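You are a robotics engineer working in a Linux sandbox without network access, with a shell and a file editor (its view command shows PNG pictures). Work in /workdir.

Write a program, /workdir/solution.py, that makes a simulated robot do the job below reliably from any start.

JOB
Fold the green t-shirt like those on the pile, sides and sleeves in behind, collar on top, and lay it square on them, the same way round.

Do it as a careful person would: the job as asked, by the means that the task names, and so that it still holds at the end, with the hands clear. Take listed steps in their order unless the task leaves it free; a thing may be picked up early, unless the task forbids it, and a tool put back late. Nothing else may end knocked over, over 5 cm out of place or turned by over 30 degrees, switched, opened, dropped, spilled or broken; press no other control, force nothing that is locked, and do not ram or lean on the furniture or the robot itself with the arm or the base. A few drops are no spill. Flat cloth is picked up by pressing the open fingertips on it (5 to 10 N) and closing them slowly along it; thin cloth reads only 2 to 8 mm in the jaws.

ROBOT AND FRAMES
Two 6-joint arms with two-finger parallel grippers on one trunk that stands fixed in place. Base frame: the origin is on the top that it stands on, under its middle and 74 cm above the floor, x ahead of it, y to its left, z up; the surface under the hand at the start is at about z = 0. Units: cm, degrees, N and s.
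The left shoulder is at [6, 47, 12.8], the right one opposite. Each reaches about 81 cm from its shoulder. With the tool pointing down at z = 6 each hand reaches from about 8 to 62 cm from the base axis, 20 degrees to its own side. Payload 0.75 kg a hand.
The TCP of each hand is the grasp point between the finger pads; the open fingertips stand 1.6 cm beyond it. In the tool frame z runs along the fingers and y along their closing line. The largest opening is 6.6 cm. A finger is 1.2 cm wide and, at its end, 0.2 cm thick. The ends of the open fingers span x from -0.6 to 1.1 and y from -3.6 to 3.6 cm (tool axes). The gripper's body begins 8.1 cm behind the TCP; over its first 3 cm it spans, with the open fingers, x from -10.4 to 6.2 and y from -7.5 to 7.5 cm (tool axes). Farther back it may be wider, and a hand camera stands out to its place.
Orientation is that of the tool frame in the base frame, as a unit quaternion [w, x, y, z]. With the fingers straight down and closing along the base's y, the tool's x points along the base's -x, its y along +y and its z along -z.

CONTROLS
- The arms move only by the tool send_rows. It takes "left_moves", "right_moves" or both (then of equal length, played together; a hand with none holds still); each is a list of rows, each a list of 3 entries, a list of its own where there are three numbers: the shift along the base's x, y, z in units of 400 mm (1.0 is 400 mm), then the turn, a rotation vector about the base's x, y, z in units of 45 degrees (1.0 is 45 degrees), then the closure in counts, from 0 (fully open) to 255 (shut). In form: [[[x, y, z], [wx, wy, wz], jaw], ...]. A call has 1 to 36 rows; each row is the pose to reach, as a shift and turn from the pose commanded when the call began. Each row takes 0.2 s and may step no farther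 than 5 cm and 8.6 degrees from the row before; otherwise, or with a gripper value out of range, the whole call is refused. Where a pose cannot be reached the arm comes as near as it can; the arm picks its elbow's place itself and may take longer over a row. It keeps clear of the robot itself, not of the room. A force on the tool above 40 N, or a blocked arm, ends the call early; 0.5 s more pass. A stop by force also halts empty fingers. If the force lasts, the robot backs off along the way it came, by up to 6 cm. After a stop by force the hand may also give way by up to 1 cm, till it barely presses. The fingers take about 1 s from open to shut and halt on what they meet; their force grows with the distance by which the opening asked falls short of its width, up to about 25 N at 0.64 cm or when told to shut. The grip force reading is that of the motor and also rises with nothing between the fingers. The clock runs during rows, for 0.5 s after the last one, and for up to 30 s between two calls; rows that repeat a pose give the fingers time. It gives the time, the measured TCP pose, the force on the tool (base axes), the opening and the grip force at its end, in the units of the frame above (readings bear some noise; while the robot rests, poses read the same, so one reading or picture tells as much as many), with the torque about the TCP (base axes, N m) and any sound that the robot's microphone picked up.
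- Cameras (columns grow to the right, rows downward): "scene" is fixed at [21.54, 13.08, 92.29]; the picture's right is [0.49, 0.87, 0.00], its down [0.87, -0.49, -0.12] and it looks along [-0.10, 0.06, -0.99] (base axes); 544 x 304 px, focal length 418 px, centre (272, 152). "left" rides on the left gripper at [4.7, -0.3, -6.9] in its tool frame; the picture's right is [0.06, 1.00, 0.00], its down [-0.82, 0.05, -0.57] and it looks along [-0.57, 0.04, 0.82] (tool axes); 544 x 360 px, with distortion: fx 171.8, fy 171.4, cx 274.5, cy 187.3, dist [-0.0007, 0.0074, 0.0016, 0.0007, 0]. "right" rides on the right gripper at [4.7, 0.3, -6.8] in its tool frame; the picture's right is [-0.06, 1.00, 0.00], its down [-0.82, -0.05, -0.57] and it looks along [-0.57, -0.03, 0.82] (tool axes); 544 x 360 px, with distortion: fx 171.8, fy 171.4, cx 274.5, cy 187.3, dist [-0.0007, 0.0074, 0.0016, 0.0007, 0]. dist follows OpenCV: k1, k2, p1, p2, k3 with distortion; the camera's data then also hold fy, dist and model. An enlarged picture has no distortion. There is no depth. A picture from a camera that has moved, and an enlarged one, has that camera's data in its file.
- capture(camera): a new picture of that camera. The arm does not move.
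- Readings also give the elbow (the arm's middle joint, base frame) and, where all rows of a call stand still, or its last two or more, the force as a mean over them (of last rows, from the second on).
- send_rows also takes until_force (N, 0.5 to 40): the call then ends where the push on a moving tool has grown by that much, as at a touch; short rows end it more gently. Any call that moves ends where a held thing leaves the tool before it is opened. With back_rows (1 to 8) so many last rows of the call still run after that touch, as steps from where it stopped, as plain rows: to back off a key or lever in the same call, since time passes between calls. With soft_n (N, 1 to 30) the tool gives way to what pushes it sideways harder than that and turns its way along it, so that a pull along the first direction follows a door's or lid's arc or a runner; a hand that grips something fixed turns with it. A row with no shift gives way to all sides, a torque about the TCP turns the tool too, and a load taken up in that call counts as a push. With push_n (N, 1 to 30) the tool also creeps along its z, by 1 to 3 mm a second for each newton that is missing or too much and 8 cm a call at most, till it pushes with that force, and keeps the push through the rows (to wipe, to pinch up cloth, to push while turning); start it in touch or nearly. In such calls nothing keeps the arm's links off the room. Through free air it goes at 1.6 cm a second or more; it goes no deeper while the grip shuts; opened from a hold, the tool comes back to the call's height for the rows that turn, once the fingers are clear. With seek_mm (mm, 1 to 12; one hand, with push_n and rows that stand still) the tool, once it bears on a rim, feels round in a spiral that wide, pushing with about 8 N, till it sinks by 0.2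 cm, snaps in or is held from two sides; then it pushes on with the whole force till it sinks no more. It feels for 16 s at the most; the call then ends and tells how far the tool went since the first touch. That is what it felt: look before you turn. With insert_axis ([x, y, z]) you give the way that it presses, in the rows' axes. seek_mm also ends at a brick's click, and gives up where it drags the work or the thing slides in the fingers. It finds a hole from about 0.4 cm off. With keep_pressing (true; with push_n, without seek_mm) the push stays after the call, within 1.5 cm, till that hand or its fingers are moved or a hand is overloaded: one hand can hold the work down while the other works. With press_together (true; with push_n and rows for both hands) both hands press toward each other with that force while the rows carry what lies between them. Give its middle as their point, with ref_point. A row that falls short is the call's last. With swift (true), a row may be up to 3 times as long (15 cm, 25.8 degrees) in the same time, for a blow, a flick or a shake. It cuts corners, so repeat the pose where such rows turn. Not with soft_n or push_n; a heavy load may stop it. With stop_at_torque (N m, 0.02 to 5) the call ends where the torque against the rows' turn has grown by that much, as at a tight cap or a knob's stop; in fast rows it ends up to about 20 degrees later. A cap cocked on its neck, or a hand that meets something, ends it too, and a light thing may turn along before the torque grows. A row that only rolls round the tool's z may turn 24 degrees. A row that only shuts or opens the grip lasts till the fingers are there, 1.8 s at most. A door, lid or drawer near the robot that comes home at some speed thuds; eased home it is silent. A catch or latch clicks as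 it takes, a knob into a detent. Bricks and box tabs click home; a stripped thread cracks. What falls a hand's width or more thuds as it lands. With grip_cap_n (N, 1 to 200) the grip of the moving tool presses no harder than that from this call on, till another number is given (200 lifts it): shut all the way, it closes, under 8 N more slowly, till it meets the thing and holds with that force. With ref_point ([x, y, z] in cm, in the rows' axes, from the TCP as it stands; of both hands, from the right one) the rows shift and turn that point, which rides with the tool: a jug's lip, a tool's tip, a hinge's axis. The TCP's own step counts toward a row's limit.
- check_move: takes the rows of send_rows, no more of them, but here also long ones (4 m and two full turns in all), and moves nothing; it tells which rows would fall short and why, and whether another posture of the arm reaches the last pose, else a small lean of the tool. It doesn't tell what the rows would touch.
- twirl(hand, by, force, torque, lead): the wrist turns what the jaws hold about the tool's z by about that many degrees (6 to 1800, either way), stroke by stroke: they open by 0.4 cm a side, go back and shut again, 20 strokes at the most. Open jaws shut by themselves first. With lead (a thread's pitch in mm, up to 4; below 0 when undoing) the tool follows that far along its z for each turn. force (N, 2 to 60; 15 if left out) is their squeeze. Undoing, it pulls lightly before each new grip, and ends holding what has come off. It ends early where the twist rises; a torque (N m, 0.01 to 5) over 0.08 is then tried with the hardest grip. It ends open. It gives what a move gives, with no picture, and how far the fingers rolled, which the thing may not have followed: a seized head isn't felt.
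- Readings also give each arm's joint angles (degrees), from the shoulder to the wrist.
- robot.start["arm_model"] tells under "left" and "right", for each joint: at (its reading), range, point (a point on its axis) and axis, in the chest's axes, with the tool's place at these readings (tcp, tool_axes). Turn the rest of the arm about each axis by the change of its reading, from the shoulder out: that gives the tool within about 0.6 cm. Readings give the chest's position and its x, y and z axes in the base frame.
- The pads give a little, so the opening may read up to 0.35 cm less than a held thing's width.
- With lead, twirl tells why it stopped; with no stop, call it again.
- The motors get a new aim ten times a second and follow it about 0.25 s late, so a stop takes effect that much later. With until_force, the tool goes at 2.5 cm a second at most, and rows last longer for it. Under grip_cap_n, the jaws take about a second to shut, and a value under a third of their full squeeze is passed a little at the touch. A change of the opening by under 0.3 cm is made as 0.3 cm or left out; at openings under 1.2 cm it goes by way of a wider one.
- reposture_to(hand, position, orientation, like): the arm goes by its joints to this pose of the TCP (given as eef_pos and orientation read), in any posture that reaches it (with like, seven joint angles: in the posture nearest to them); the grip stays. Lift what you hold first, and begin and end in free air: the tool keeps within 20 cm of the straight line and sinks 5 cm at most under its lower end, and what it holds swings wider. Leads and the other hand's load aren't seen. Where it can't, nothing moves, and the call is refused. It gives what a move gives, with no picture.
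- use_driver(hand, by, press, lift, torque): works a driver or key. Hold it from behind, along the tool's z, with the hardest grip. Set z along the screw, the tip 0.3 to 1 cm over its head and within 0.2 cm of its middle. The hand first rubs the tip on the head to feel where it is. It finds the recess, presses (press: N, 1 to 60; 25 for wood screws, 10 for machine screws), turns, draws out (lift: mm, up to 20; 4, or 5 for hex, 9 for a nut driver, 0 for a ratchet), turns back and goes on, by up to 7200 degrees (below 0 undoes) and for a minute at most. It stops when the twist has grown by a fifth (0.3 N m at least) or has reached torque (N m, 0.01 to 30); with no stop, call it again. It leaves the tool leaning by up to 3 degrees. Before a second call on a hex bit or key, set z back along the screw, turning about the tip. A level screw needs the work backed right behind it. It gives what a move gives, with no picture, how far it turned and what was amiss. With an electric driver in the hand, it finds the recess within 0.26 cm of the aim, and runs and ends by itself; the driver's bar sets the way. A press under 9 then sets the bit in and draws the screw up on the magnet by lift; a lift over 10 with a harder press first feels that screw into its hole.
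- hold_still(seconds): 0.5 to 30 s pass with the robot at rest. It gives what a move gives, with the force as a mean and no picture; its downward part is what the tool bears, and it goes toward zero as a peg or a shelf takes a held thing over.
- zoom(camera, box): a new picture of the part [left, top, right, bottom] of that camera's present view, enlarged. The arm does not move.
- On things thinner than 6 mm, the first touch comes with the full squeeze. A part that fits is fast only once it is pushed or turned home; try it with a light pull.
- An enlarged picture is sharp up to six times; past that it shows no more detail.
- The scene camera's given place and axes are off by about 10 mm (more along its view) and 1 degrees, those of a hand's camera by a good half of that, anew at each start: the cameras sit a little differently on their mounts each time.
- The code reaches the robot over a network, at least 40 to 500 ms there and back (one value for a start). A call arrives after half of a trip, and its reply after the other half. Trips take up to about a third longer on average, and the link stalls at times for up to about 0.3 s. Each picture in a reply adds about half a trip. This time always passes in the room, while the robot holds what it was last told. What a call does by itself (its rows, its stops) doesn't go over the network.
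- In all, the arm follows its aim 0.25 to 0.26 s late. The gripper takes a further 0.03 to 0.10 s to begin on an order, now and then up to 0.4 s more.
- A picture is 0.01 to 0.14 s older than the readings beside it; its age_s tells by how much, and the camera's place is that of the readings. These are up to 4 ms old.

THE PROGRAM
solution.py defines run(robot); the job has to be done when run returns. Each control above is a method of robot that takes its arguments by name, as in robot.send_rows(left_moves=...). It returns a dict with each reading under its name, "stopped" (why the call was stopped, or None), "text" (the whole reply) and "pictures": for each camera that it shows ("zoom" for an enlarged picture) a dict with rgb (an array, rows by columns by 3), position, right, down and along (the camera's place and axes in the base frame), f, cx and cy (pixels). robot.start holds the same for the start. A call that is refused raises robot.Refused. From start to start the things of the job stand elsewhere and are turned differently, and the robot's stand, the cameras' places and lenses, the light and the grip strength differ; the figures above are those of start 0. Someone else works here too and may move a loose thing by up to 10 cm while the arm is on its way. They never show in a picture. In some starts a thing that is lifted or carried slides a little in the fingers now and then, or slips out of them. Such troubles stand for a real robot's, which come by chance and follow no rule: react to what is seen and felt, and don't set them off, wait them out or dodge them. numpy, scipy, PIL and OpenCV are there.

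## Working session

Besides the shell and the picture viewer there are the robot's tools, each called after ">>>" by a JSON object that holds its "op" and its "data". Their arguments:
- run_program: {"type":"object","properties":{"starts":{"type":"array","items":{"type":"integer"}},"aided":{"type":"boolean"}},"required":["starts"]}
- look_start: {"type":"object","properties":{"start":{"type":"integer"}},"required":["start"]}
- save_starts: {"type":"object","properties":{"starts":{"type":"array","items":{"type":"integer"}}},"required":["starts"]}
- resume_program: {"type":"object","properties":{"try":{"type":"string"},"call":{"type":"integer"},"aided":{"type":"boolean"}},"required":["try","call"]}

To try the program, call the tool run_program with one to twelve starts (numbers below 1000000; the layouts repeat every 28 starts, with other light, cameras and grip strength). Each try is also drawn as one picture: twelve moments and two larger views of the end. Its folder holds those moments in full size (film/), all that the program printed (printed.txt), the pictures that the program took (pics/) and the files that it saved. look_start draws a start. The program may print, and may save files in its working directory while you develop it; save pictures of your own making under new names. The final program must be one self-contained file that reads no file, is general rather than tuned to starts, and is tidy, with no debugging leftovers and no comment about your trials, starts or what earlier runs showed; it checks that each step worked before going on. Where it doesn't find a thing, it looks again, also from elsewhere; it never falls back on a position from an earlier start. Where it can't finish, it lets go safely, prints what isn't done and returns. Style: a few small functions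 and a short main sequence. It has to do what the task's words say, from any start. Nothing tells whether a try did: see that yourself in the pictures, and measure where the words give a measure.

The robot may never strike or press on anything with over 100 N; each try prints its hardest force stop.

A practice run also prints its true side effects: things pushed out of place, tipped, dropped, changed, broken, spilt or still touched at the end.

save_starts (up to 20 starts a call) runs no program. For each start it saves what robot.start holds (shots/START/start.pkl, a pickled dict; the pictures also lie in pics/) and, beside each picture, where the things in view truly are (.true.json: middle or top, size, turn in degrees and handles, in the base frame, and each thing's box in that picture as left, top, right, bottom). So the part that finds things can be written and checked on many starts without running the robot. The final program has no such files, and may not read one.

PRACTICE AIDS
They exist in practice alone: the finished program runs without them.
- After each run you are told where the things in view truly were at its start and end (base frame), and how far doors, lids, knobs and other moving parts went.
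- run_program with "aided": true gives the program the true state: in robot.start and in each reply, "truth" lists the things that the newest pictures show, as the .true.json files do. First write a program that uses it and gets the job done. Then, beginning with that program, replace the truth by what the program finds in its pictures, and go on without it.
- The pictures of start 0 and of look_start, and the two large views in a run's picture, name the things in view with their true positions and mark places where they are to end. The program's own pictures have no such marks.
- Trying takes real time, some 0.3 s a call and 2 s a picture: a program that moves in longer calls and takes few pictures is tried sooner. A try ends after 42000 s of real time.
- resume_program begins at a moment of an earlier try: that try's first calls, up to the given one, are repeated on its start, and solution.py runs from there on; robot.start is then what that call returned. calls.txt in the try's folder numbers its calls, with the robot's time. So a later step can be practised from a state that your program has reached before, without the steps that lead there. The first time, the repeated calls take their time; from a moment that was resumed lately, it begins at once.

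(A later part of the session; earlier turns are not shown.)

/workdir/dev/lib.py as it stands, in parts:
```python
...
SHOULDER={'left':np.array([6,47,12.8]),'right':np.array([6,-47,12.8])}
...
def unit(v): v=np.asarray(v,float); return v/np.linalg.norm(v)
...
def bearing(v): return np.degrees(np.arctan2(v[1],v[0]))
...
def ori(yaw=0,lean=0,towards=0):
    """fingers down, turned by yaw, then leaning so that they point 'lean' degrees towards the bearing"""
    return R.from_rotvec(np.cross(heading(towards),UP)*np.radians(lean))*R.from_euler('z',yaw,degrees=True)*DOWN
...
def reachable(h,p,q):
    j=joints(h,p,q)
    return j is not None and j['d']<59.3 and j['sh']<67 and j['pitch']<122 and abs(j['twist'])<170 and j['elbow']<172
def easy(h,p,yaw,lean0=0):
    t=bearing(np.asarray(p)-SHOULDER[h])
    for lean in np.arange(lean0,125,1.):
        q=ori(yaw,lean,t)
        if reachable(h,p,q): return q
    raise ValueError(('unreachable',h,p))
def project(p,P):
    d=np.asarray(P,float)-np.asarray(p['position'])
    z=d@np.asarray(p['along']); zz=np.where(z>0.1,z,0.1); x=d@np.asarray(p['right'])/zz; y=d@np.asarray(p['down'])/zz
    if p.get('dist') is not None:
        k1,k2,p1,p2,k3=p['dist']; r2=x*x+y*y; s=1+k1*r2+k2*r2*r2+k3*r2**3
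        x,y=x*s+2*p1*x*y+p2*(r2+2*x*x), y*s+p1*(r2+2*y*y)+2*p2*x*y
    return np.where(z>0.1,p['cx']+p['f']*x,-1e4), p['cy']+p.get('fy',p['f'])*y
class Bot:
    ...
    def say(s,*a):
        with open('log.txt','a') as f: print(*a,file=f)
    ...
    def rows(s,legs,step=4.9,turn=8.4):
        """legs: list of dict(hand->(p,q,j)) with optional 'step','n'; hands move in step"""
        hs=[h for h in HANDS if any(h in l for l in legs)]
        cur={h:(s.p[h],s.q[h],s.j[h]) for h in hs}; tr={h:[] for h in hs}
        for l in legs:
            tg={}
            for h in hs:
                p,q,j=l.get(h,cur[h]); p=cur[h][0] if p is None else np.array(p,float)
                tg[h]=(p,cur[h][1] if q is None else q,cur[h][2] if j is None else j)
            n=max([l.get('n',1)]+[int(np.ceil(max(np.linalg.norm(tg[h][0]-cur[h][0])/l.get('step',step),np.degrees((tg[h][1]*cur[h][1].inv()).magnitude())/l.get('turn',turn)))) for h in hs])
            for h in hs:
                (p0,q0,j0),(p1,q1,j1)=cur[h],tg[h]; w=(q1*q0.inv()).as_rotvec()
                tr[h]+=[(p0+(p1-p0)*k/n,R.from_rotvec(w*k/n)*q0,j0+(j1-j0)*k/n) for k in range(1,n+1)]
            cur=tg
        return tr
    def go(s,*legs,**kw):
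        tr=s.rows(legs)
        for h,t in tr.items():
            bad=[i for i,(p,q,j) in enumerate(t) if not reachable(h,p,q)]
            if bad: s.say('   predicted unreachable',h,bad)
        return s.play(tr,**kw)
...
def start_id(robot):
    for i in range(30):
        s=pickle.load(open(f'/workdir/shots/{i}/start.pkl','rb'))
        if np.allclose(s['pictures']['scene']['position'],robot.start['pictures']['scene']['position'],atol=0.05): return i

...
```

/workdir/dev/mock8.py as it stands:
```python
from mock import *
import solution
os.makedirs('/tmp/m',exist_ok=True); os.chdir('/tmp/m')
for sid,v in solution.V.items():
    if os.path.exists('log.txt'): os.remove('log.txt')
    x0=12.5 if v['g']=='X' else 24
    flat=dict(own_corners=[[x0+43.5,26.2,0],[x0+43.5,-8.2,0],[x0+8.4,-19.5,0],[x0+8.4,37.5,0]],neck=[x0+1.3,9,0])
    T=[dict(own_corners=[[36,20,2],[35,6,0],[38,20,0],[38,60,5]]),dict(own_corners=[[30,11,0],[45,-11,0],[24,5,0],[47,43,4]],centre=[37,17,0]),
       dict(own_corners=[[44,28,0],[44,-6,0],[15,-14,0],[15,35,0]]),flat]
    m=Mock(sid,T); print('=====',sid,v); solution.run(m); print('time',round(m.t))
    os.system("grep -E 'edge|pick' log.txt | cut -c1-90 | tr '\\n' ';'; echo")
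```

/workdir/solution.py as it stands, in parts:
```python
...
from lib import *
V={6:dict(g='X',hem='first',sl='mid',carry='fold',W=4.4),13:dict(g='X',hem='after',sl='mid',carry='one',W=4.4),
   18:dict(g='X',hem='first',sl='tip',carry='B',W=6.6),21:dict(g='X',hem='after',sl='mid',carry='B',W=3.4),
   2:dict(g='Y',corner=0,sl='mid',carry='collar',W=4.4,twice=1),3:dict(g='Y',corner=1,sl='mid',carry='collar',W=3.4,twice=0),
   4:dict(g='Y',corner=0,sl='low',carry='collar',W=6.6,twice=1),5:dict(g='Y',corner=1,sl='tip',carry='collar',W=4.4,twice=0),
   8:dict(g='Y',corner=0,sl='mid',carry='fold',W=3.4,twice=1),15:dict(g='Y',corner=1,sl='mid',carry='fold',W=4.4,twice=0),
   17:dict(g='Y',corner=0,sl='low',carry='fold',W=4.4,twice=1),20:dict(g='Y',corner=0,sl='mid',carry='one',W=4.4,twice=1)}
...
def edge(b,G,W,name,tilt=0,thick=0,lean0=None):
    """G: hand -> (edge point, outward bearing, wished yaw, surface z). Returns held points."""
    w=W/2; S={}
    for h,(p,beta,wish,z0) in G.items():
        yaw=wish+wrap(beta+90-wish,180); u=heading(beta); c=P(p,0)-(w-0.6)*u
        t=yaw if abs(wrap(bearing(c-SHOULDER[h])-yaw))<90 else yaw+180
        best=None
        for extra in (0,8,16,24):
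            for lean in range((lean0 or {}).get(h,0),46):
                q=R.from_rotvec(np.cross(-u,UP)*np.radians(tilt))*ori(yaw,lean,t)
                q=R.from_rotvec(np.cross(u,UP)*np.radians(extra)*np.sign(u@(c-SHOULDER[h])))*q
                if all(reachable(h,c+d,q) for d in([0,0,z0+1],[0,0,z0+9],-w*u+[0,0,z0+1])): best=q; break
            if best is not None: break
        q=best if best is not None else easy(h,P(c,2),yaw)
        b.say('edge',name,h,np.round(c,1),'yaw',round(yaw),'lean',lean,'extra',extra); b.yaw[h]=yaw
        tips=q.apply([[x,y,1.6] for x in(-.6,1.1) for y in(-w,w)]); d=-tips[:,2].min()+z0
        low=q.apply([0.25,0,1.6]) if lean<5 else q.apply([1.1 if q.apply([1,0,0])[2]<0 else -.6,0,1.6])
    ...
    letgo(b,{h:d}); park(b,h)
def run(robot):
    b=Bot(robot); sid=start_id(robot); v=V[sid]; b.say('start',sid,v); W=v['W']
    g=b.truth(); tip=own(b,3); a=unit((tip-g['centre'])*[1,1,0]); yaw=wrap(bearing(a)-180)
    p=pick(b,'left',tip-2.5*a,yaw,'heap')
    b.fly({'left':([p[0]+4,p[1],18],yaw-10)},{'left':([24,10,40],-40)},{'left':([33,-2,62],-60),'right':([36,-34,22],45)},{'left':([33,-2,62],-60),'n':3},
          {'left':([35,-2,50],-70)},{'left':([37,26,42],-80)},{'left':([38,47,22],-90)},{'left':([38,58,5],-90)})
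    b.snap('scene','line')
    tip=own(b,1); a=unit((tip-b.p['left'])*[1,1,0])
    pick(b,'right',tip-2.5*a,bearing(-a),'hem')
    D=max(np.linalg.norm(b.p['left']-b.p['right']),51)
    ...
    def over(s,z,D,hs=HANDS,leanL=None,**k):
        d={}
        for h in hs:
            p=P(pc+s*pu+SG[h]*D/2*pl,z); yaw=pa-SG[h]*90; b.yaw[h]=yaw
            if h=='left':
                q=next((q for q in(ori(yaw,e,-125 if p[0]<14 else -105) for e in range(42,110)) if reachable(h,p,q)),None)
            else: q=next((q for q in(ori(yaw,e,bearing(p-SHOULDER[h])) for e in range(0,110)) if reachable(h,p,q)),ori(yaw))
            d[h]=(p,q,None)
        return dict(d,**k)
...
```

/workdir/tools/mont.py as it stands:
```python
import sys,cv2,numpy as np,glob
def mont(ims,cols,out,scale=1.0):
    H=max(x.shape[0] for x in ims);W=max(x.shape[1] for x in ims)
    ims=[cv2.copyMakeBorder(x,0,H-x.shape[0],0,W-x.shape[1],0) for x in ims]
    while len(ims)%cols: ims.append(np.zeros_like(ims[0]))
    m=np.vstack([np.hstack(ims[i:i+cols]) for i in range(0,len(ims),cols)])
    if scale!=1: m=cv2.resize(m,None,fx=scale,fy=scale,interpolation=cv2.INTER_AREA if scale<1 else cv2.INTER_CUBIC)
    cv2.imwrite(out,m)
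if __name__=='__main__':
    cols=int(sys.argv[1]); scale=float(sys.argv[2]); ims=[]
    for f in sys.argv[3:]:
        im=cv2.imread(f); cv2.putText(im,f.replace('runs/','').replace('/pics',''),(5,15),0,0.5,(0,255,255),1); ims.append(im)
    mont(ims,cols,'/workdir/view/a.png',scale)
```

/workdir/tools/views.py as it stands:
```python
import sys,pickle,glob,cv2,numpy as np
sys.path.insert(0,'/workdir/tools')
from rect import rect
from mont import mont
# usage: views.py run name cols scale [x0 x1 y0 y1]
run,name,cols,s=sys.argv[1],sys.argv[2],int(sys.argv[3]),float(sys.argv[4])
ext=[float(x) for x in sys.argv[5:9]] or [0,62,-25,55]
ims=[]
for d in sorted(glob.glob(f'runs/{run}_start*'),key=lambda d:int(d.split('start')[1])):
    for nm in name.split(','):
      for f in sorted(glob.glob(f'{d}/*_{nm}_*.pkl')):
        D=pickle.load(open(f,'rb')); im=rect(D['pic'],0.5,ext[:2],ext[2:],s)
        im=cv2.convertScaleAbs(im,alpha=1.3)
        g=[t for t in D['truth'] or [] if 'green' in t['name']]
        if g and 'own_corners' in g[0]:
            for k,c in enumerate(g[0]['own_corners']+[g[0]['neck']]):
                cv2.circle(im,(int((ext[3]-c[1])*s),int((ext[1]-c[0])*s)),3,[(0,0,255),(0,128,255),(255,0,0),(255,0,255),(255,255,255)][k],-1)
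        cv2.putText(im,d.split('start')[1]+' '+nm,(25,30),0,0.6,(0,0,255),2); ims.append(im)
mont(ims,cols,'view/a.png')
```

```bash
cd /workdir; python - <<'E'
s=open('dev/lib.py').read()
s=s.replace("def project(p,P):","""LEANS=np.radians(np.arange(0,121,1.5))[:,None]
def ease(h,p,q):
    arm=np.asarray(p)-SHOULDER[h]; k=unit([arm[1],-arm[0],0]); z=q.apply([0,0,1.])
    f=z*np.cos(LEANS)+np.cross(k,z)*np.sin(LEANS)+k*(k@z)*(1-np.cos(LEANS))
    w=arm-19.97*f; d=np.linalg.norm(w,axis=1); rho=np.hypot(w[:,0],w[:,1])+1e-6
    el=np.arctan2(w[:,2],rho)+np.arccos(np.clip((30.59**2+d*d-900)/(2*30.59*d),-1,1))
    E=30.59*np.c_[np.cos(el)*w[:,0]/rho,np.cos(el)*w[:,1]/rho,np.sin(el)]
    ok=(d<59.3)&(((w-E)*f).sum(1)/30>np.cos(np.radians(122)))&(el>np.radians(11.7))
    i=np.argmax(ok) if ok.any() else np.argmin(d)
    return R.from_rotvec(k*LEANS[i,0])*q
def project(p,P):""")
s=s.replace("""            cur=tg
        return tr
""","""            cur=tg
        out={h:[] for h in hs}; prev={h:(s.p[h],s.q[h],s.j[h]) for h in hs}
        for i in range(len(tr[hs[0]])):
            nx={h:(tr[h][i][0],ease(h,*tr[h][i][:2]),tr[h][i][2]) for h in hs}
            W={h:(nx[h][1]*prev[h][1].inv()).as_rotvec() for h in hs}
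            n=max(1,int(np.ceil(max(np.degrees(np.linalg.norm(w)) for w in W.values())/8.55)))
            for h in hs: out[h]+=[(prev[h][0]+(nx[h][0]-prev[h][0])*k/n,R.from_rotvec(W[h]*k/n)*prev[h][1],nx[h][2]) for k in range(1,n+1)]
            prev=nx
        return out
""")
s=s.replace("""            if bad: s.say('   predicted unreachable',h,bad)""","""            if bad: s.say('   predicted unreachable',h,bad)""").replace("bad=[i for i,(p,q,j) in enumerate(t) if not reachable(h,p,q)]","bad=[]")
s=s.replace("""    t=bearing(np.asarray(p)-SHOULDER[h])
    for lean in np.arange(lean0,125,1.):
        q=ori(yaw,lean,t)
        if reachable(h,p,q): return q
    raise ValueError(('unreachable',h,p))""","""    return ease(h,p,ori(yaw,lean0,bearing(np.asarray(p)-SHOULDER[h])))""")
open('dev/lib.py','w').write(s)
s=open('solution.py').read()
s=s.replace("13:dict(g='X',hem='after',sl='mid',carry='one',W=4.4)","13:dict(g='X',hem='after',sl='mid',carry='B',W=4.4)").replace("21:dict(g='X',hem='after',sl='mid',carry='B',W=3.4)","21:dict(g='X',hem='after',sl='mid',carry='one',W=3.4)")
s=s.replace("q=next((q for q in(ori(yaw,e,-125 if p[0]<14 else -105) for e in range(42,110)) if reachable(h,p,q)),None)","q=ease(h,p,ori(yaw,42,np.interp(p[0],[4,22],[-130,-95])))")
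s=s.replace("else: q=next((q for q in(ori(yaw,e,bearing(p-SHOULDER[h])) for e in range(0,110)) if reachable(h,p,q)),ori(yaw))","else: q=ease(h,p,ori(yaw))")
s=s.replace("for lean in range((lean0 or {}).get(h,0),46):","for lean in range((lean0 or {}).get(h,0),46,3):")
s=s.replace("""def run(robot):
    b=Bot(robot); sid=start_id(robot); v=V[sid];""","""def run(robot):
    b=Bot(robot); sid=start_id(robot); v=V[sid];""")
open('solution.py','w').write(s)
E
sed -i "s/^    os.system.*$//" dev/mock8.py; cd dev; time python mock8.py 2>&1 | cut -c1-200 | head -70
```

```text
===== 6 {'g': 'X', 'hem': 'first', 'sl': 'mid', 'carry': 'fold', 'W': 4.4}
time 161
===== 13 {'g': 'X', 'hem': 'after', 'sl': 'mid', 'carry': 'B', 'W': 4.4}
time 159
===== 18 {'g': 'X', 'hem': 'first', 'sl': 'tip', 'carry': 'B', 'W': 6.6}
time 145
===== 21 {'g': 'X', 'hem': 'after', 'sl': 'mid', 'carry': 'one', 'W': 3.4}
time 173
===== 2 {'g': 'Y', 'corner': 0, 'sl': 'mid', 'carry': 'collar', 'W': 4.4, 'twice': 1}
time 138
===== 3 {'g': 'Y', 'corner': 1, 'sl': 'mid', 'carry': 'collar', 'W': 3.4, 'twice': 0}
time 156
===== 4 {'g': 'Y', 'corner': 0, 'sl': 'low', 'carry': 'collar', 'W': 6.6, 'twice': 1}
time 138
===== 5 {'g': 'Y', 'corner': 1, 'sl': 'tip', 'carry': 'collar', 'W': 4.4, 'twice': 0}
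time 156
===== 8 {'g': 'Y', 'corner': 0, 'sl': 'mid', 'carry': 'fold', 'W': 3.4, 'twice': 1}
time 139
===== 15 {'g': 'Y', 'corner': 1, 'sl': 'mid', 'carry': 'fold', 'W': 4.4, 'twice': 0}
time 154
===== 17 {'g': 'Y', 'corner': 0, 'sl': 'low', 'carry': 'fold', 'W': 4.4, 'twice': 1}
time 137
===== 20 {'g': 'Y', 'corner': 0, 'sl': 'mid', 'carry': 'one', 'W': 4.4, 'twice': 1}
time 134
real	0m7.123s
user	0m6.572s
sys	0m0.364s
```

>>> {"op": "run_program", "data": {"starts": [6,13,18,21,2,3,4,5,8,15,17,20], "aided": true}}

```text
start 6: the program ran to its end; ended at 170 s after 87 calls; force stops 0; side effects: none; picture: runs/008_start6/film.png
truly, at the start (base frame, cm): green t-shirt middle [20.8, 15.9, 2.6], its own corners (two of the hem, then the upper outer ends) [[20.9, 10.0, 0.6], [17.5, 14.2, 0.2], [24.3, 15.6, 0.1], [7.2, 21.2, 0.7]], the middle of its top edge [18.7, 21.1, 0.2], 21% lying open; folded yellow t-shirt middle [16.4, -23.8, 3.1], turned -106.0 degrees; folded red t-shirt middle [17.2, -25.0, 1.0], turned -108.0 degrees
truly, at the end (base frame, cm): green t-shirt middle [26.9, -22.8, 5.6], its own corners (two of the hem, then the upper outer ends) [[28.4, -18.7, 4.3], [22.2, -31.9, 4.3], [23.0, -40.6, 0.1], [26.1, -22.8, 7.2]], the middle of its top edge [26.3, -28.4, 4.3], 21% lying open; folded yellow t-shirt middle [16.4, -23.8, 3.1], turned -106.0 degrees; folded red t-shirt middle [17.2, -25.0, 1.0], turned -108.0 degrees

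start 13: the program ran to its end; ended at 180 s after 88 calls; force stops 3, the hardest at 51 N; side effects: child tee is still touched; picture: runs/008_start13/film.png
truly, at the start (base frame, cm): green t-shirt middle [17.0, 16.8, 2.6], its own corners (two of the hem, then the upper outer ends) [[20.4, 11.9, 0.6], [15.2, 13.5, 0.2], [20.1, 18.5, 0.1], [2.7, 13.7, 0.7]], the middle of its top edge [12.4, 20.0, 0.2], 20% lying open; folded yellow t-shirt middle [11.4, -22.2, 3.1], turned -80.0 degrees; folded red t-shirt middle [12.8, -22.0, 1.0], turned -82.0 degrees
truly, at the end (base frame, cm): green t-shirt middle [14.8, -29.1, 5.4], its own corners (two of the hem, then the upper outer ends) [[30.4, -17.4, 0.6], [27.7, -34.6, 0.7], [2.4, -35.5, 7.0], [13.5, -21.3, 5.2]], the middle of its top edge [12.9, -24.9, 6.8], 24% lying open; folded yellow t-shirt middle [11.5, -22.0, 3.1], turned -78.0 degrees; folded red t-shirt middle [12.8, -21.9, 1.0], turned -81.0 degrees

start 18: the program ran to its end; ended at 187 s after 78 calls; force stops 0; side effects: none; picture: runs/008_start18/film.png
truly, at the start (base frame, cm): green t-shirt middle [19.1, 13.0, 2.6], its own corners (two of the hem, then the upper outer ends) [[20.3, 7.2, 0.6], [16.2, 10.6, 0.2], [22.5, 13.4, 0.1], [4.7, 15.5, 0.7]], the middle of its top edge [16.0, 17.7, 0.2], 21% lying open; folded yellow t-shirt middle [10.4, -21.6, 3.1], turned -84.0 degrees; folded red t-shirt middle [11.8, -21.9, 1.0], turned -87.0 degrees
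truly, at the end (base frame, cm): green t-shirt middle [10.2, -16.9, 6.2], its own corners (two of the hem, then the upper outer ends) [[18.6, -9.2, 1.3], [19.5, -22.0, 6.0], [13.1, -19.3, 5.0], [8.6, -19.3, 6.5]], the middle of its top edge [9.6, -23.0, 7.7], 18% lying open

start 21: the program ran to its end; ended at 195 s after 95 calls; force stops 1, the hardest at 53 N; side effects: none; picture: runs/008_start21/film.png
truly, at the start (base frame, cm): green t-shirt middle [20.8, 18.2, 2.6], its own corners (two of the hem, then the upper outer ends) [[22.2, 12.4, 0.6], [18.0, 15.7, 0.2], [24.2, 18.6, 0.1], [6.3, 20.1, 0.7]], the middle of its top edge [17.5, 22.7, 0.2], 20% lying open; folded yellow t-shirt middle [22.9, -23.0, 3.1], turned -103.0 degrees; folded red t-shirt middle [23.6, -24.3, 1.0], turned -106.0 degrees
truly, at the end (base frame, cm): green t-shirt middle [27.5, -23.3, 6.1], its own corners (two of the hem, then the upper outer ends) [[30.0, -21.8, 6.2], [27.4, -27.3, 6.1], [34.0, -23.0, 4.3], [38.2, -16.7, 0.3]], the middle of its top edge [30.9, -24.3, 5.0], 24% lying open; folded yellow t-shirt middle [23.0, -23.2, 3.1], turned -102.0 degrees; folded red t-shirt middle [23.7, -24.5, 1.0], turned -106.0 degrees

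start 2: the program ran to its end; ended at 143 s after 76 calls; force stops 1, the hardest at 40 N; side effects: none; picture: runs/008_start2/film.png
truly, at the start (base frame, cm): green t-shirt middle [15.2, 17.7, 2.6], its own corners (two of the hem, then the upper outer ends) [[17.6, 12.2, 0.6], [12.8, 14.8, 0.2], [18.5, 18.7, 0.1], [0.6, 17.4, 0.7]], the middle of its top edge [11.3, 21.6, 0.2], 20% lying open; folded yellow t-shirt middle [13.8, -23.0, 3.1], turned -80.0 degrees; folded red t-shirt middle [15.1, -22.9, 1.0], turned -83.0 degrees
truly, at the end (base frame, cm): green t-shirt middle [31.9, 14.7, 1.7], its own corners (two of the hem, then the upper outer ends) [[24.4, 13.1, 2.5], [22.6, 15.9, 1.1], [27.7, 13.4, 4.0], [30.4, 25.8, 0.1]], the middle of its top edge [20.3, 12.9, 0.2], 30% lying open; folded yellow t-shirt middle [13.8, -23.0, 3.1], turned -80.0 degrees; folded red t-shirt middle [15.1, -22.9, 1.0], turned -83.0 degrees

start 3: the program ran to its end; ended at 180 s after 87 calls; force stops 0; side effects: none; picture: runs/008_start3/film.png
truly, at the start (base frame, cm): green t-shirt middle [20.1, 19.0, 2.6], its own corners (two of the hem, then the upper outer ends) [[23.3, 13.9, 0.6], [18.2, 15.8, 0.2], [23.3, 20.5, 0.1], [5.7, 16.5, 0.7]], the middle of its top edge [15.7, 22.3, 0.2], 20% lying open; folded yellow t-shirt middle [13.9, -25.1, 3.1], turned -90.0 degrees; folded red t-shirt middle [14.8, -26.0, 1.0], turned -93.0 degrees
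truly, at the end (base frame, cm): green t-shirt middle [13.5, -14.2, 4.5], its own corners (two of the hem, then the upper outer ends) [[16.0, -8.8, 0.2], [19.1, -17.1, 4.7], [26.0, -19.2, 4.2], [4.1, -20.6, 5.7]], the middle of its top edge [16.1, -21.7, 6.5], 23% lying open; folded yellow t-shirt middle [13.9, -25.1, 3.1], turned -90.0 degrees; folded red t-shirt middle [14.8, -26.0, 1.0], turned -93.0 degrees

start 4: the program ran to its end; ended at 147 s after 76 calls; force stops 0; side effects: child tee is still touched; picture: runs/008_start4/film.png
truly, at the start (base frame, cm): green t-shirt middle [17.2, 16.9, 2.6], its own corners (two of the hem, then the upper outer ends) [[20.2, 11.7, 0.6], [15.2, 13.7, 0.2], [20.4, 18.3, 0.1], [2.8, 14.9, 0.7]], the middle of its top edge [12.9, 20.4, 0.2], 20% lying open; folded yellow t-shirt middle [14.2, -25.5, 3.1], turned -104.0 degrees
truly, at the end (base frame, cm): green t-shirt middle [11.3, -27.5, 6.7], its own corners (two of the hem, then the upper outer ends) [[16.9, -23.3, 5.4], [-0.2, -32.6, 0.5], [16.1, -37.7, 7.7], [8.7, -30.4, 10.5]], the middle of its top edge [4.2, -24.6, 7.1], 19% lying open; folded yellow t-shirt middle [14.2, -25.5, 3.1], turned -104.0 degrees; folded red t-shirt middle [15.0, -26.8, 1.0], turned -107.0 degrees

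start 5: the program ran to its end; ended at 150 s after 87 calls; force stops 0; side effects: none; picture: runs/008_start5/film.png
truly, at the start (base frame, cm): green t-shirt middle [22.3, 19.6, 2.6], its own corners (two of the hem, then the upper outer ends) [[24.4, 14.0, 0.6], [19.8, 16.9, 0.2], [25.7, 20.5, 0.1], [7.7, 20.0, 0.7]], the middle of its top edge [18.6, 23.8, 0.2], 20% lying open; folded yellow t-shirt middle [17.0, -21.8, 3.1], turned -61.0 degrees; folded red t-shirt middle [18.3, -21.9, 1.0], turned -63.0 degrees
truly, at the end (base frame, cm): green t-shirt middle [32.9, 6.0, 1.4], its own corners (two of the hem, then the upper outer ends) [[25.2, 13.0, 2.0], [24.0, -2.7, 1.2], [28.3, -8.5, 3.0], [27.9, 8.5, 2.5]], the middle of its top edge [20.0, 8.0, 0.2], 32% lying open; folded yellow t-shirt middle [18.7, -20.0, 3.1], turned -70.0 degrees; folded red t-shirt middle [20.0, -19.9, 1.0], turned -72.0 degrees

start 8: the program ran to its end; ended at 139 s after 76 calls; force stops 0; side effects: none; picture: runs/008_start8/film.png
truly, at the start (base frame, cm): green t-shirt middle [23.6, 18.2, 2.6], its own corners (two of the hem, then the upper outer ends) [[24.8, 12.4, 0.6], [20.7, 15.8, 0.2], [27.0, 18.6, 0.1], [9.2, 20.8, 0.7]], the middle of its top edge [20.5, 22.9, 0.2], 20% lying open; folded yellow t-shirt middle [20.5, -24.1, 3.1], turned -93.0 degrees; folded red t-shirt middle [21.4, -25.3, 1.0], turned -96.0 degrees
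truly, at the end (base frame, cm): green t-shirt middle [28.1, -9.9, 3.2], its own corners (two of the hem, then the upper outer ends) [[25.8, -6.8, 3.1], [22.6, -21.3, 5.7], [28.0, -10.3, 0.8], [33.9, -3.6, 0.1]], the middle of its top edge [23.7, 2.3, 1.7], 31% lying open; folded yellow t-shirt middle [20.5, -24.1, 3.1], turned -93.0 degrees; folded red t-shirt middle [21.4, -25.3, 1.0], turned -96.0 degrees

start 15: the program ran to its end; ended at 185 s after 87 calls; force stops 0; side effects: none; picture: runs/008_start15/film.png
truly, at the start (base frame, cm): green t-shirt middle [22.4, 19.1, 2.6], its own corners (two of the hem, then the upper outer ends) [[22.3, 13.1, 0.6], [19.1, 17.4, 0.2], [25.9, 18.7, 0.1], [9.0, 24.8, 0.7]], the middle of its top edge [20.5, 24.3, 0.2], 21% lying open; folded yellow t-shirt middle [19.0, -22.7, 3.1], turned -94.0 degrees; folded red t-shirt middle [19.9, -24.0, 1.0], turned -97.0 degrees
truly, at the end (base frame, cm): green t-shirt middle [29.3, -17.5, 4.6], its own corners (two of the hem, then the upper outer ends) [[29.4, -31.3, 2.4], [25.0, -12.5, 0.6], [29.5, -11.7, 1.3], [24.8, -26.4, 4.2]], the middle of its top edge [26.6, -17.6, 0.3], 22% lying open; folded yellow t-shirt middle [17.3, -26.1, 3.1], turned -112.0 degrees; folded red t-shirt middle [18.6, -26.5, 1.0], turned -109.0 degrees

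start 17: the program ran to its end; ended at 142 s after 76 calls; force stops 0; side effects: none; picture: runs/008_start17/film.png
truly, at the start (base frame, cm): green t-shirt middle [19.2, 15.3, 2.6], its own corners (two of the hem, then the upper outer ends) [[21.7, 9.9, 0.6], [16.9, 12.3, 0.2], [22.5, 16.4, 0.1], [4.6, 14.6, 0.7]], the middle of its top edge [15.2, 19.2, 0.2], 20% lying open; folded yellow t-shirt middle [18.6, -25.5, 3.1], turned -95.0 degrees; folded red t-shirt middle [19.5, -26.8, 1.0], turned -97.0 degrees
truly, at the end (base frame, cm): green t-shirt middle [31.5, 6.3, 2.0], its own corners (two of the hem, then the upper outer ends) [[25.2, 11.3, 1.0], [24.9, 5.0, 4.1], [28.3, 1.2, 1.5], [26.3, 9.5, 2.7]], the middle of its top edge [21.7, 3.3, 0.1], 23% lying open; folded yellow t-shirt middle [18.5, -25.5, 3.1], turned -94.0 degrees; folded red t-shirt middle [19.4, -26.7, 1.0], turned -97.0 degrees

start 20: the program crashed; ended at 130 s after 62 calls; force stops 0; side effects: child tee is still touched; picture: runs/008_start20/film.png
truly, at the start (base frame, cm): green t-shirt middle [17.6, 14.8, 2.6], its own corners (two of the hem, then the upper outer ends) [[18.3, 8.9, 0.6], [14.5, 12.7, 0.2], [21.1, 14.9, 0.1], [3.5, 18.6, 0.7]], the middle of its top edge [15.0, 19.7, 0.2], 20% lying open; folded yellow t-shirt middle [16.5, -22.0, 3.1], turned -99.0 degrees; folded red t-shirt middle [17.3, -23.6, 1.0], turned -102.0 degrees
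truly, at the end (base frame, cm): green t-shirt middle [28.7, 30.6, 2.1], its own corners (two of the hem, then the upper outer ends) [[23.1, 43.5, 1.4], [44.7, 23.3, 0.8], [20.9, 29.4, 6.9], [22.8, 33.5, 1.6]], the middle of its top edge [15.6, 29.8, 0.7], 27% lying open
Traceback (most recent call last):
  File "solution.py", line 161, in run
    held=edge(b,G,W,'carry',tilt=7,thick=1.2,lean0={'left':38,'right':10})
  File "solution.py", line 52, in edge
    b.play(tr)
    ~~~~~~^^^^
  File "/workdir/dev/lib.py", line 79, in play
    t0=time.time(); o=s.r.send_rows(**a,**kw)
                      ~~~~~~~~~~~~~^^^^^^^^^^
Refused: row 1 steps farther than a row can; nothing moved
```

```bash
cd /workdir; python tools/views.py 008 line 4 4 10 62 -15 70; cp view/a.png view/b.png; python tools/views.py 008 diag 4 4.5 10 62 -20 55; cp view/a.png view/c.png;  python tools/views.py 008 spread 4 4.5 5 62 -25 50
```

```text
(no output)
```

View /workdir/view/b.png

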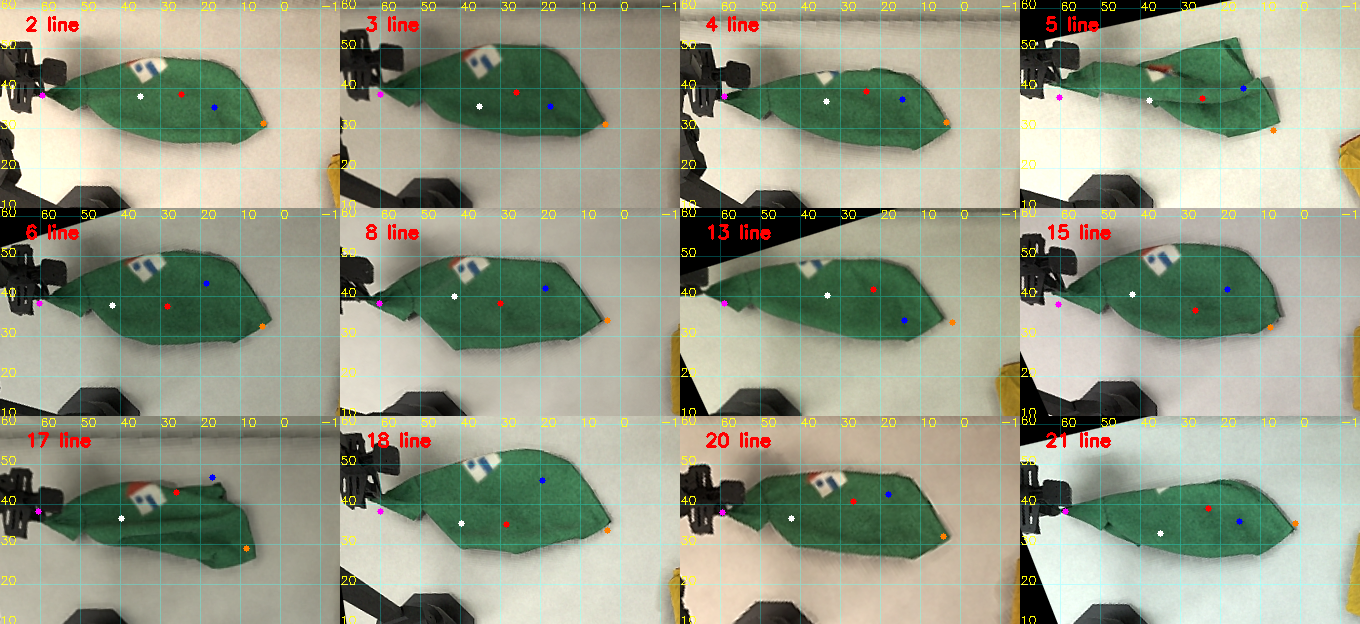

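View /workdir/view/c.png

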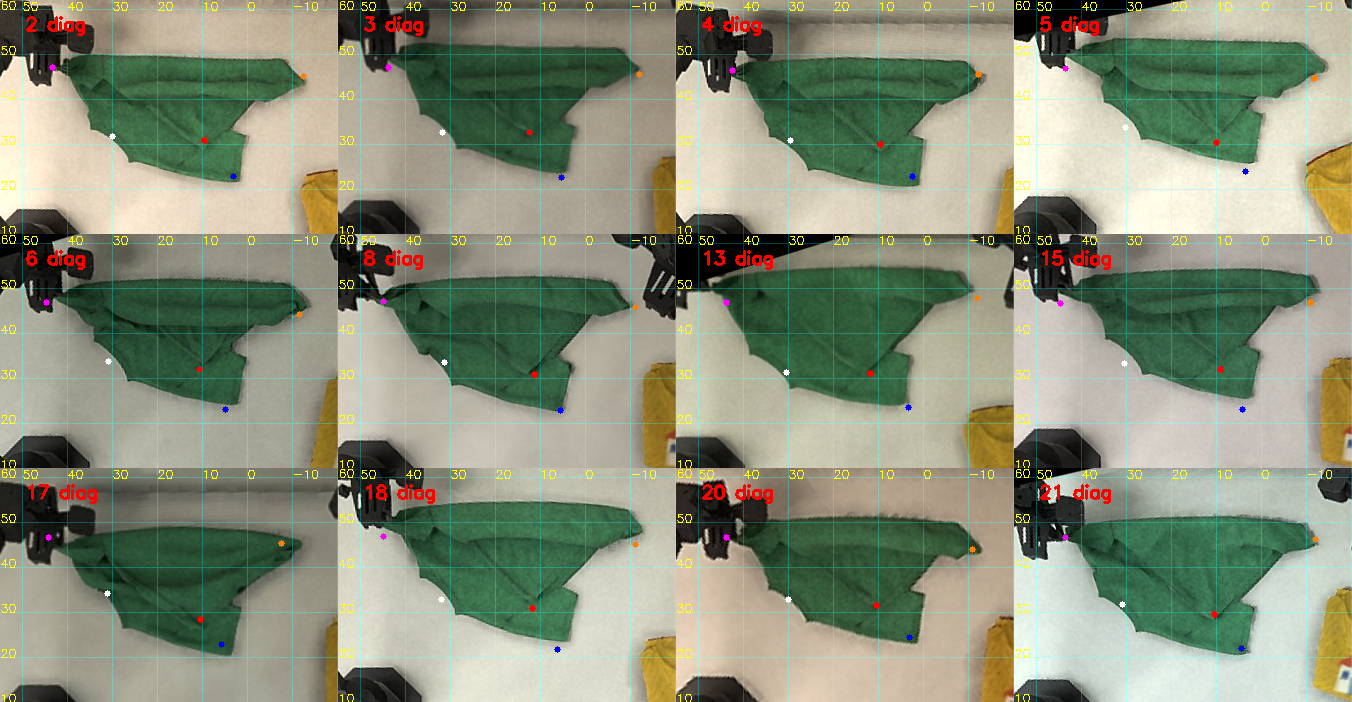

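View /workdir/view/a.png

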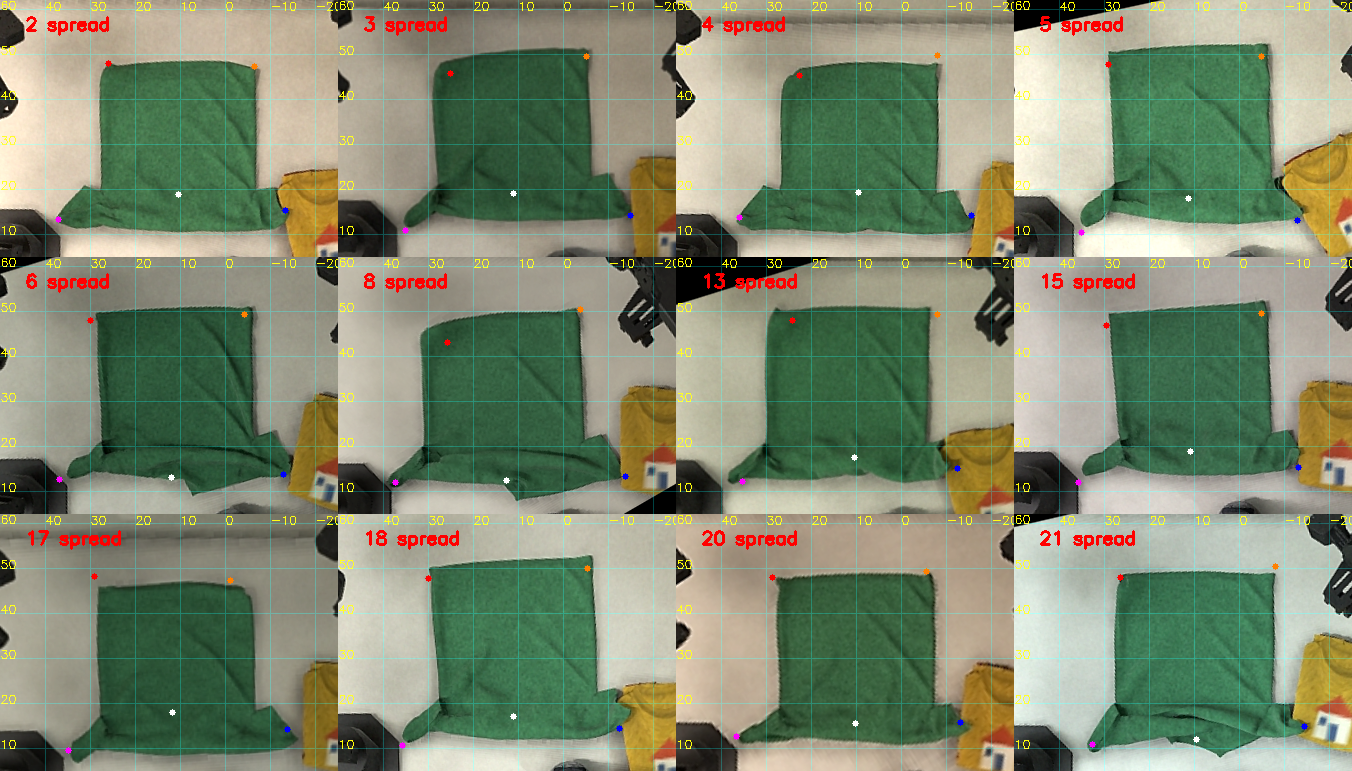

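```bash
cd /workdir; python tools/views.py 008 hemlaid0,hemlaid1 5 4 5 60 -25 45; cp view/a.png view/b.png; python tools/views.py 008 crossed,flat,hemfold 5 4 5 60 -25 45; grep -h -E "GRASP|^start|!!" runs/008_start*/log.txt | grep -v "force on the tool changed" | cut -c1-170
```

```text
start 13 {'g': 'X', 'hem': 'after', 'sl': 'mid', 'carry': 'B', 'W': 4.4}
    !! left hand out of reach, approached as far as the arm can: row 3 (row 3: the arm would meet the other arm; short by 2.2 cm and 0.0 degrees)
    !! stopped in row 4 (left hand): the force on the tool passed its limit at 45 N (the readings are from after the stop); the commanded pose is now the measured one
    !! right hand out of reach, approached as far as the arm can: row 2 (row 2: the arm would meet the other arm; short by 2.0 cm and 3.0 degrees)
    !! right hand out of reach, approached as far as the arm can: row 1 (row 1: the arm would meet the other arm; short by 2.5 cm and 0.0 degrees)
    !! stopped in row 4 (left hand): the force on the tool passed its limit at 47 N (the readings are from after the stop); the commanded pose is now the measured one
    !! stopped in row 5 (left hand): the force on the tool passed its limit at 51 N (the readings are from after the stop); the commanded pose is now the measured one
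start 15 {'g': 'Y', 'corner': 1, 'sl': 'mid', 'carry': 'fold', 'W': 4.4, 'twice': 0}
    !! left hand out of reach, approached as far as the arm can: row 1 (row 1: the arm would meet the other arm; short by 1.3 cm and 0.0 degrees)
    !! left hand out of reach, approached as far as the arm can: row 1 (row 1: the arm would meet the other arm; short by 4.1 cm and 6.0 degrees)
    !! right hand out of reach, approached as far as the arm can: row 1 (row 1: the arm would meet the other arm; short by 2.0 cm and 2.0 degrees)
    !! right hand out of reach, approached as far as the arm can: row 1 (row 1: the arm would meet the other arm; short by 2.8 cm and 0.0 degrees)
    !! stopped in row 5 (right hand): the arm was blocked (hand on something outside); the commanded pose is now the measured one
    !! left hand out of reach, approached as far as the arm can: row 7 (row 7: the arm is stretched; short by 0.8 cm and 3.0 degrees)
start 17 {'g': 'Y', 'corner': 0, 'sl': 'low', 'carry': 'fold', 'W': 4.4, 'twice': 1}
    !! left hand out of reach, approached as far as the arm can: row 6 (row 6: the arm would meet the other arm; short by 3.4 cm and 5.0 degrees)
    !! left hand out of reach, approached as far as the arm can: row 1 (row 1: the arm would meet the other arm; short by 2.7 cm and 0.0 degrees)
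start 18 {'g': 'X', 'hem': 'first', 'sl': 'tip', 'carry': 'B', 'W': 6.6}
start 2 {'g': 'Y', 'corner': 0, 'sl': 'mid', 'carry': 'collar', 'W': 4.4, 'twice': 1}
    !! left hand out of reach, approached as far as the arm can: row 5 (row 5: the arm would meet the other arm; short by 0.5 cm and 1.0 degrees)
    !! left hand out of reach, approached as far as the arm can: row 1 (row 1: the arm would meet the other arm; short by 2.7 cm and 0.0 degrees)
    !! stopped in row 4 (left hand): the force on the tool passed its limit at 40 N (the readings are from after the stop); the commanded pose is now the measured one
start 20 {'g': 'Y', 'corner': 0, 'sl': 'mid', 'carry': 'one', 'W': 4.4, 'twice': 1}
    !! right hand out of reach, approached as far as the arm can: row 11 (row 11: the arm is stretched; short by 1.3 cm and 6.0 degrees)
    !! right hand out of reach, approached as far as the arm can: row 1 (row 1: the arm is stretched; short by 1.2 cm and 7.0 degrees)
    !! right hand out of reach, approached as far as the arm can: row 1 (row 1: the arm is stretched; short by 1.9 cm and 7.0 degrees)
    !! right hand out of reach, approached as far as the arm can: row 7 (row 7: the arm is stretched; short by 0.5 cm and 4.0 degrees)
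    !! right hand out of reach, approached as far as the arm can: row 1 (row 1: the arm is stretched; short by 0.6 cm and 5.0 degrees)
start 21 {'g': 'X', 'hem': 'after', 'sl': 'mid', 'carry': 'one', 'W': 3.4}
    !! stopped in row 2 (left hand): the force on the tool passed its limit at 53 N (the readings are from after the stop); the commanded pose is now the measured one
start 3 {'g': 'Y', 'corner': 1, 'sl': 'mid', 'carry': 'collar', 'W': 3.4, 'twice': 0}
start 4 {'g': 'Y', 'corner': 0, 'sl': 'low', 'carry': 'collar', 'W': 6.6, 'twice': 1}
start 5 {'g': 'Y', 'corner': 1, 'sl': 'tip', 'carry': 'collar', 'W': 4.4, 'twice': 0}
    !! left hand out of reach, approached as far as the arm can: row 7 (row 7: the arm would meet the other arm; short by 1.3 cm and 0.0 degrees)
    !! left hand out of reach, approached as far as the arm can: row 1 (row 1: the arm would meet the other arm; short by 2.6 cm and 0.0 degrees)
    !! left hand out of reach, approached as far as the arm can: row 1 (row 1: the arm would meet the other arm; short by 2.2 cm and 4.0 degrees)
    !! right hand out of reach, approached as far as the arm can: row 2 (row 2: the arm would meet the other arm; short by 2.2 cm and 2.0 degrees)
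    !! right hand out of reach, approached as far as the arm can: row 1 (row 1: the arm would meet the other arm; short by 2.8 cm and 0.0 degrees)
    !! stopped in row 4 (left hand): the held thing left the tool; the commanded pose is now the measured one
start 6 {'g': 'X', 'hem': 'first', 'sl': 'mid', 'carry': 'fold', 'W': 4.4}
    !! left hand out of reach, approached as far as the arm can: row 2 (row 2: the arm would meet the other arm; short by 3.0 cm and 0.0 degrees)
    !! left hand out of reach, approached as far as the arm can: row 1 (row 1: the arm would meet the other arm; short by 4.3 cm and 7.0 degrees)
    !! right hand out of reach, approached as far as the arm can: row 1 (row 1: the arm would meet the other arm; short by 3.0 cm and 3.0 degrees)
    !! right hand out of reach, approached as far as the arm can: row 1 (row 1: the arm would meet the other arm; short by 2.7 cm and 0.0 degrees)
    !! left hand out of reach, approached as far as the arm can: row 14 (row 14: the arm is stretched; short by 1.1 cm and 1.0 degrees)
    !! stopped in row 7 (right hand): the held thing left the tool; the commanded pose is now the measured one
start 8 {'g': 'Y', 'corner': 0, 'sl': 'mid', 'carry': 'fold', 'W': 3.4, 'twice': 1}
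    !! right hand out of reach, approached as far as the arm can: row 11 (row 11: the arm is stretched; short by 0.8 cm and 9.0 degrees)
    !! right hand out of reach, approached as far as the arm can: row 1 (row 1: the arm is stretched; short by 0.1 cm and 5.0 degrees)
    !! right hand out of reach, approached as far as the arm can: row 1 (row 1: joint 2 at its end (1 is at the shoulder); short by 0.5 cm and 2.0 degrees)
```

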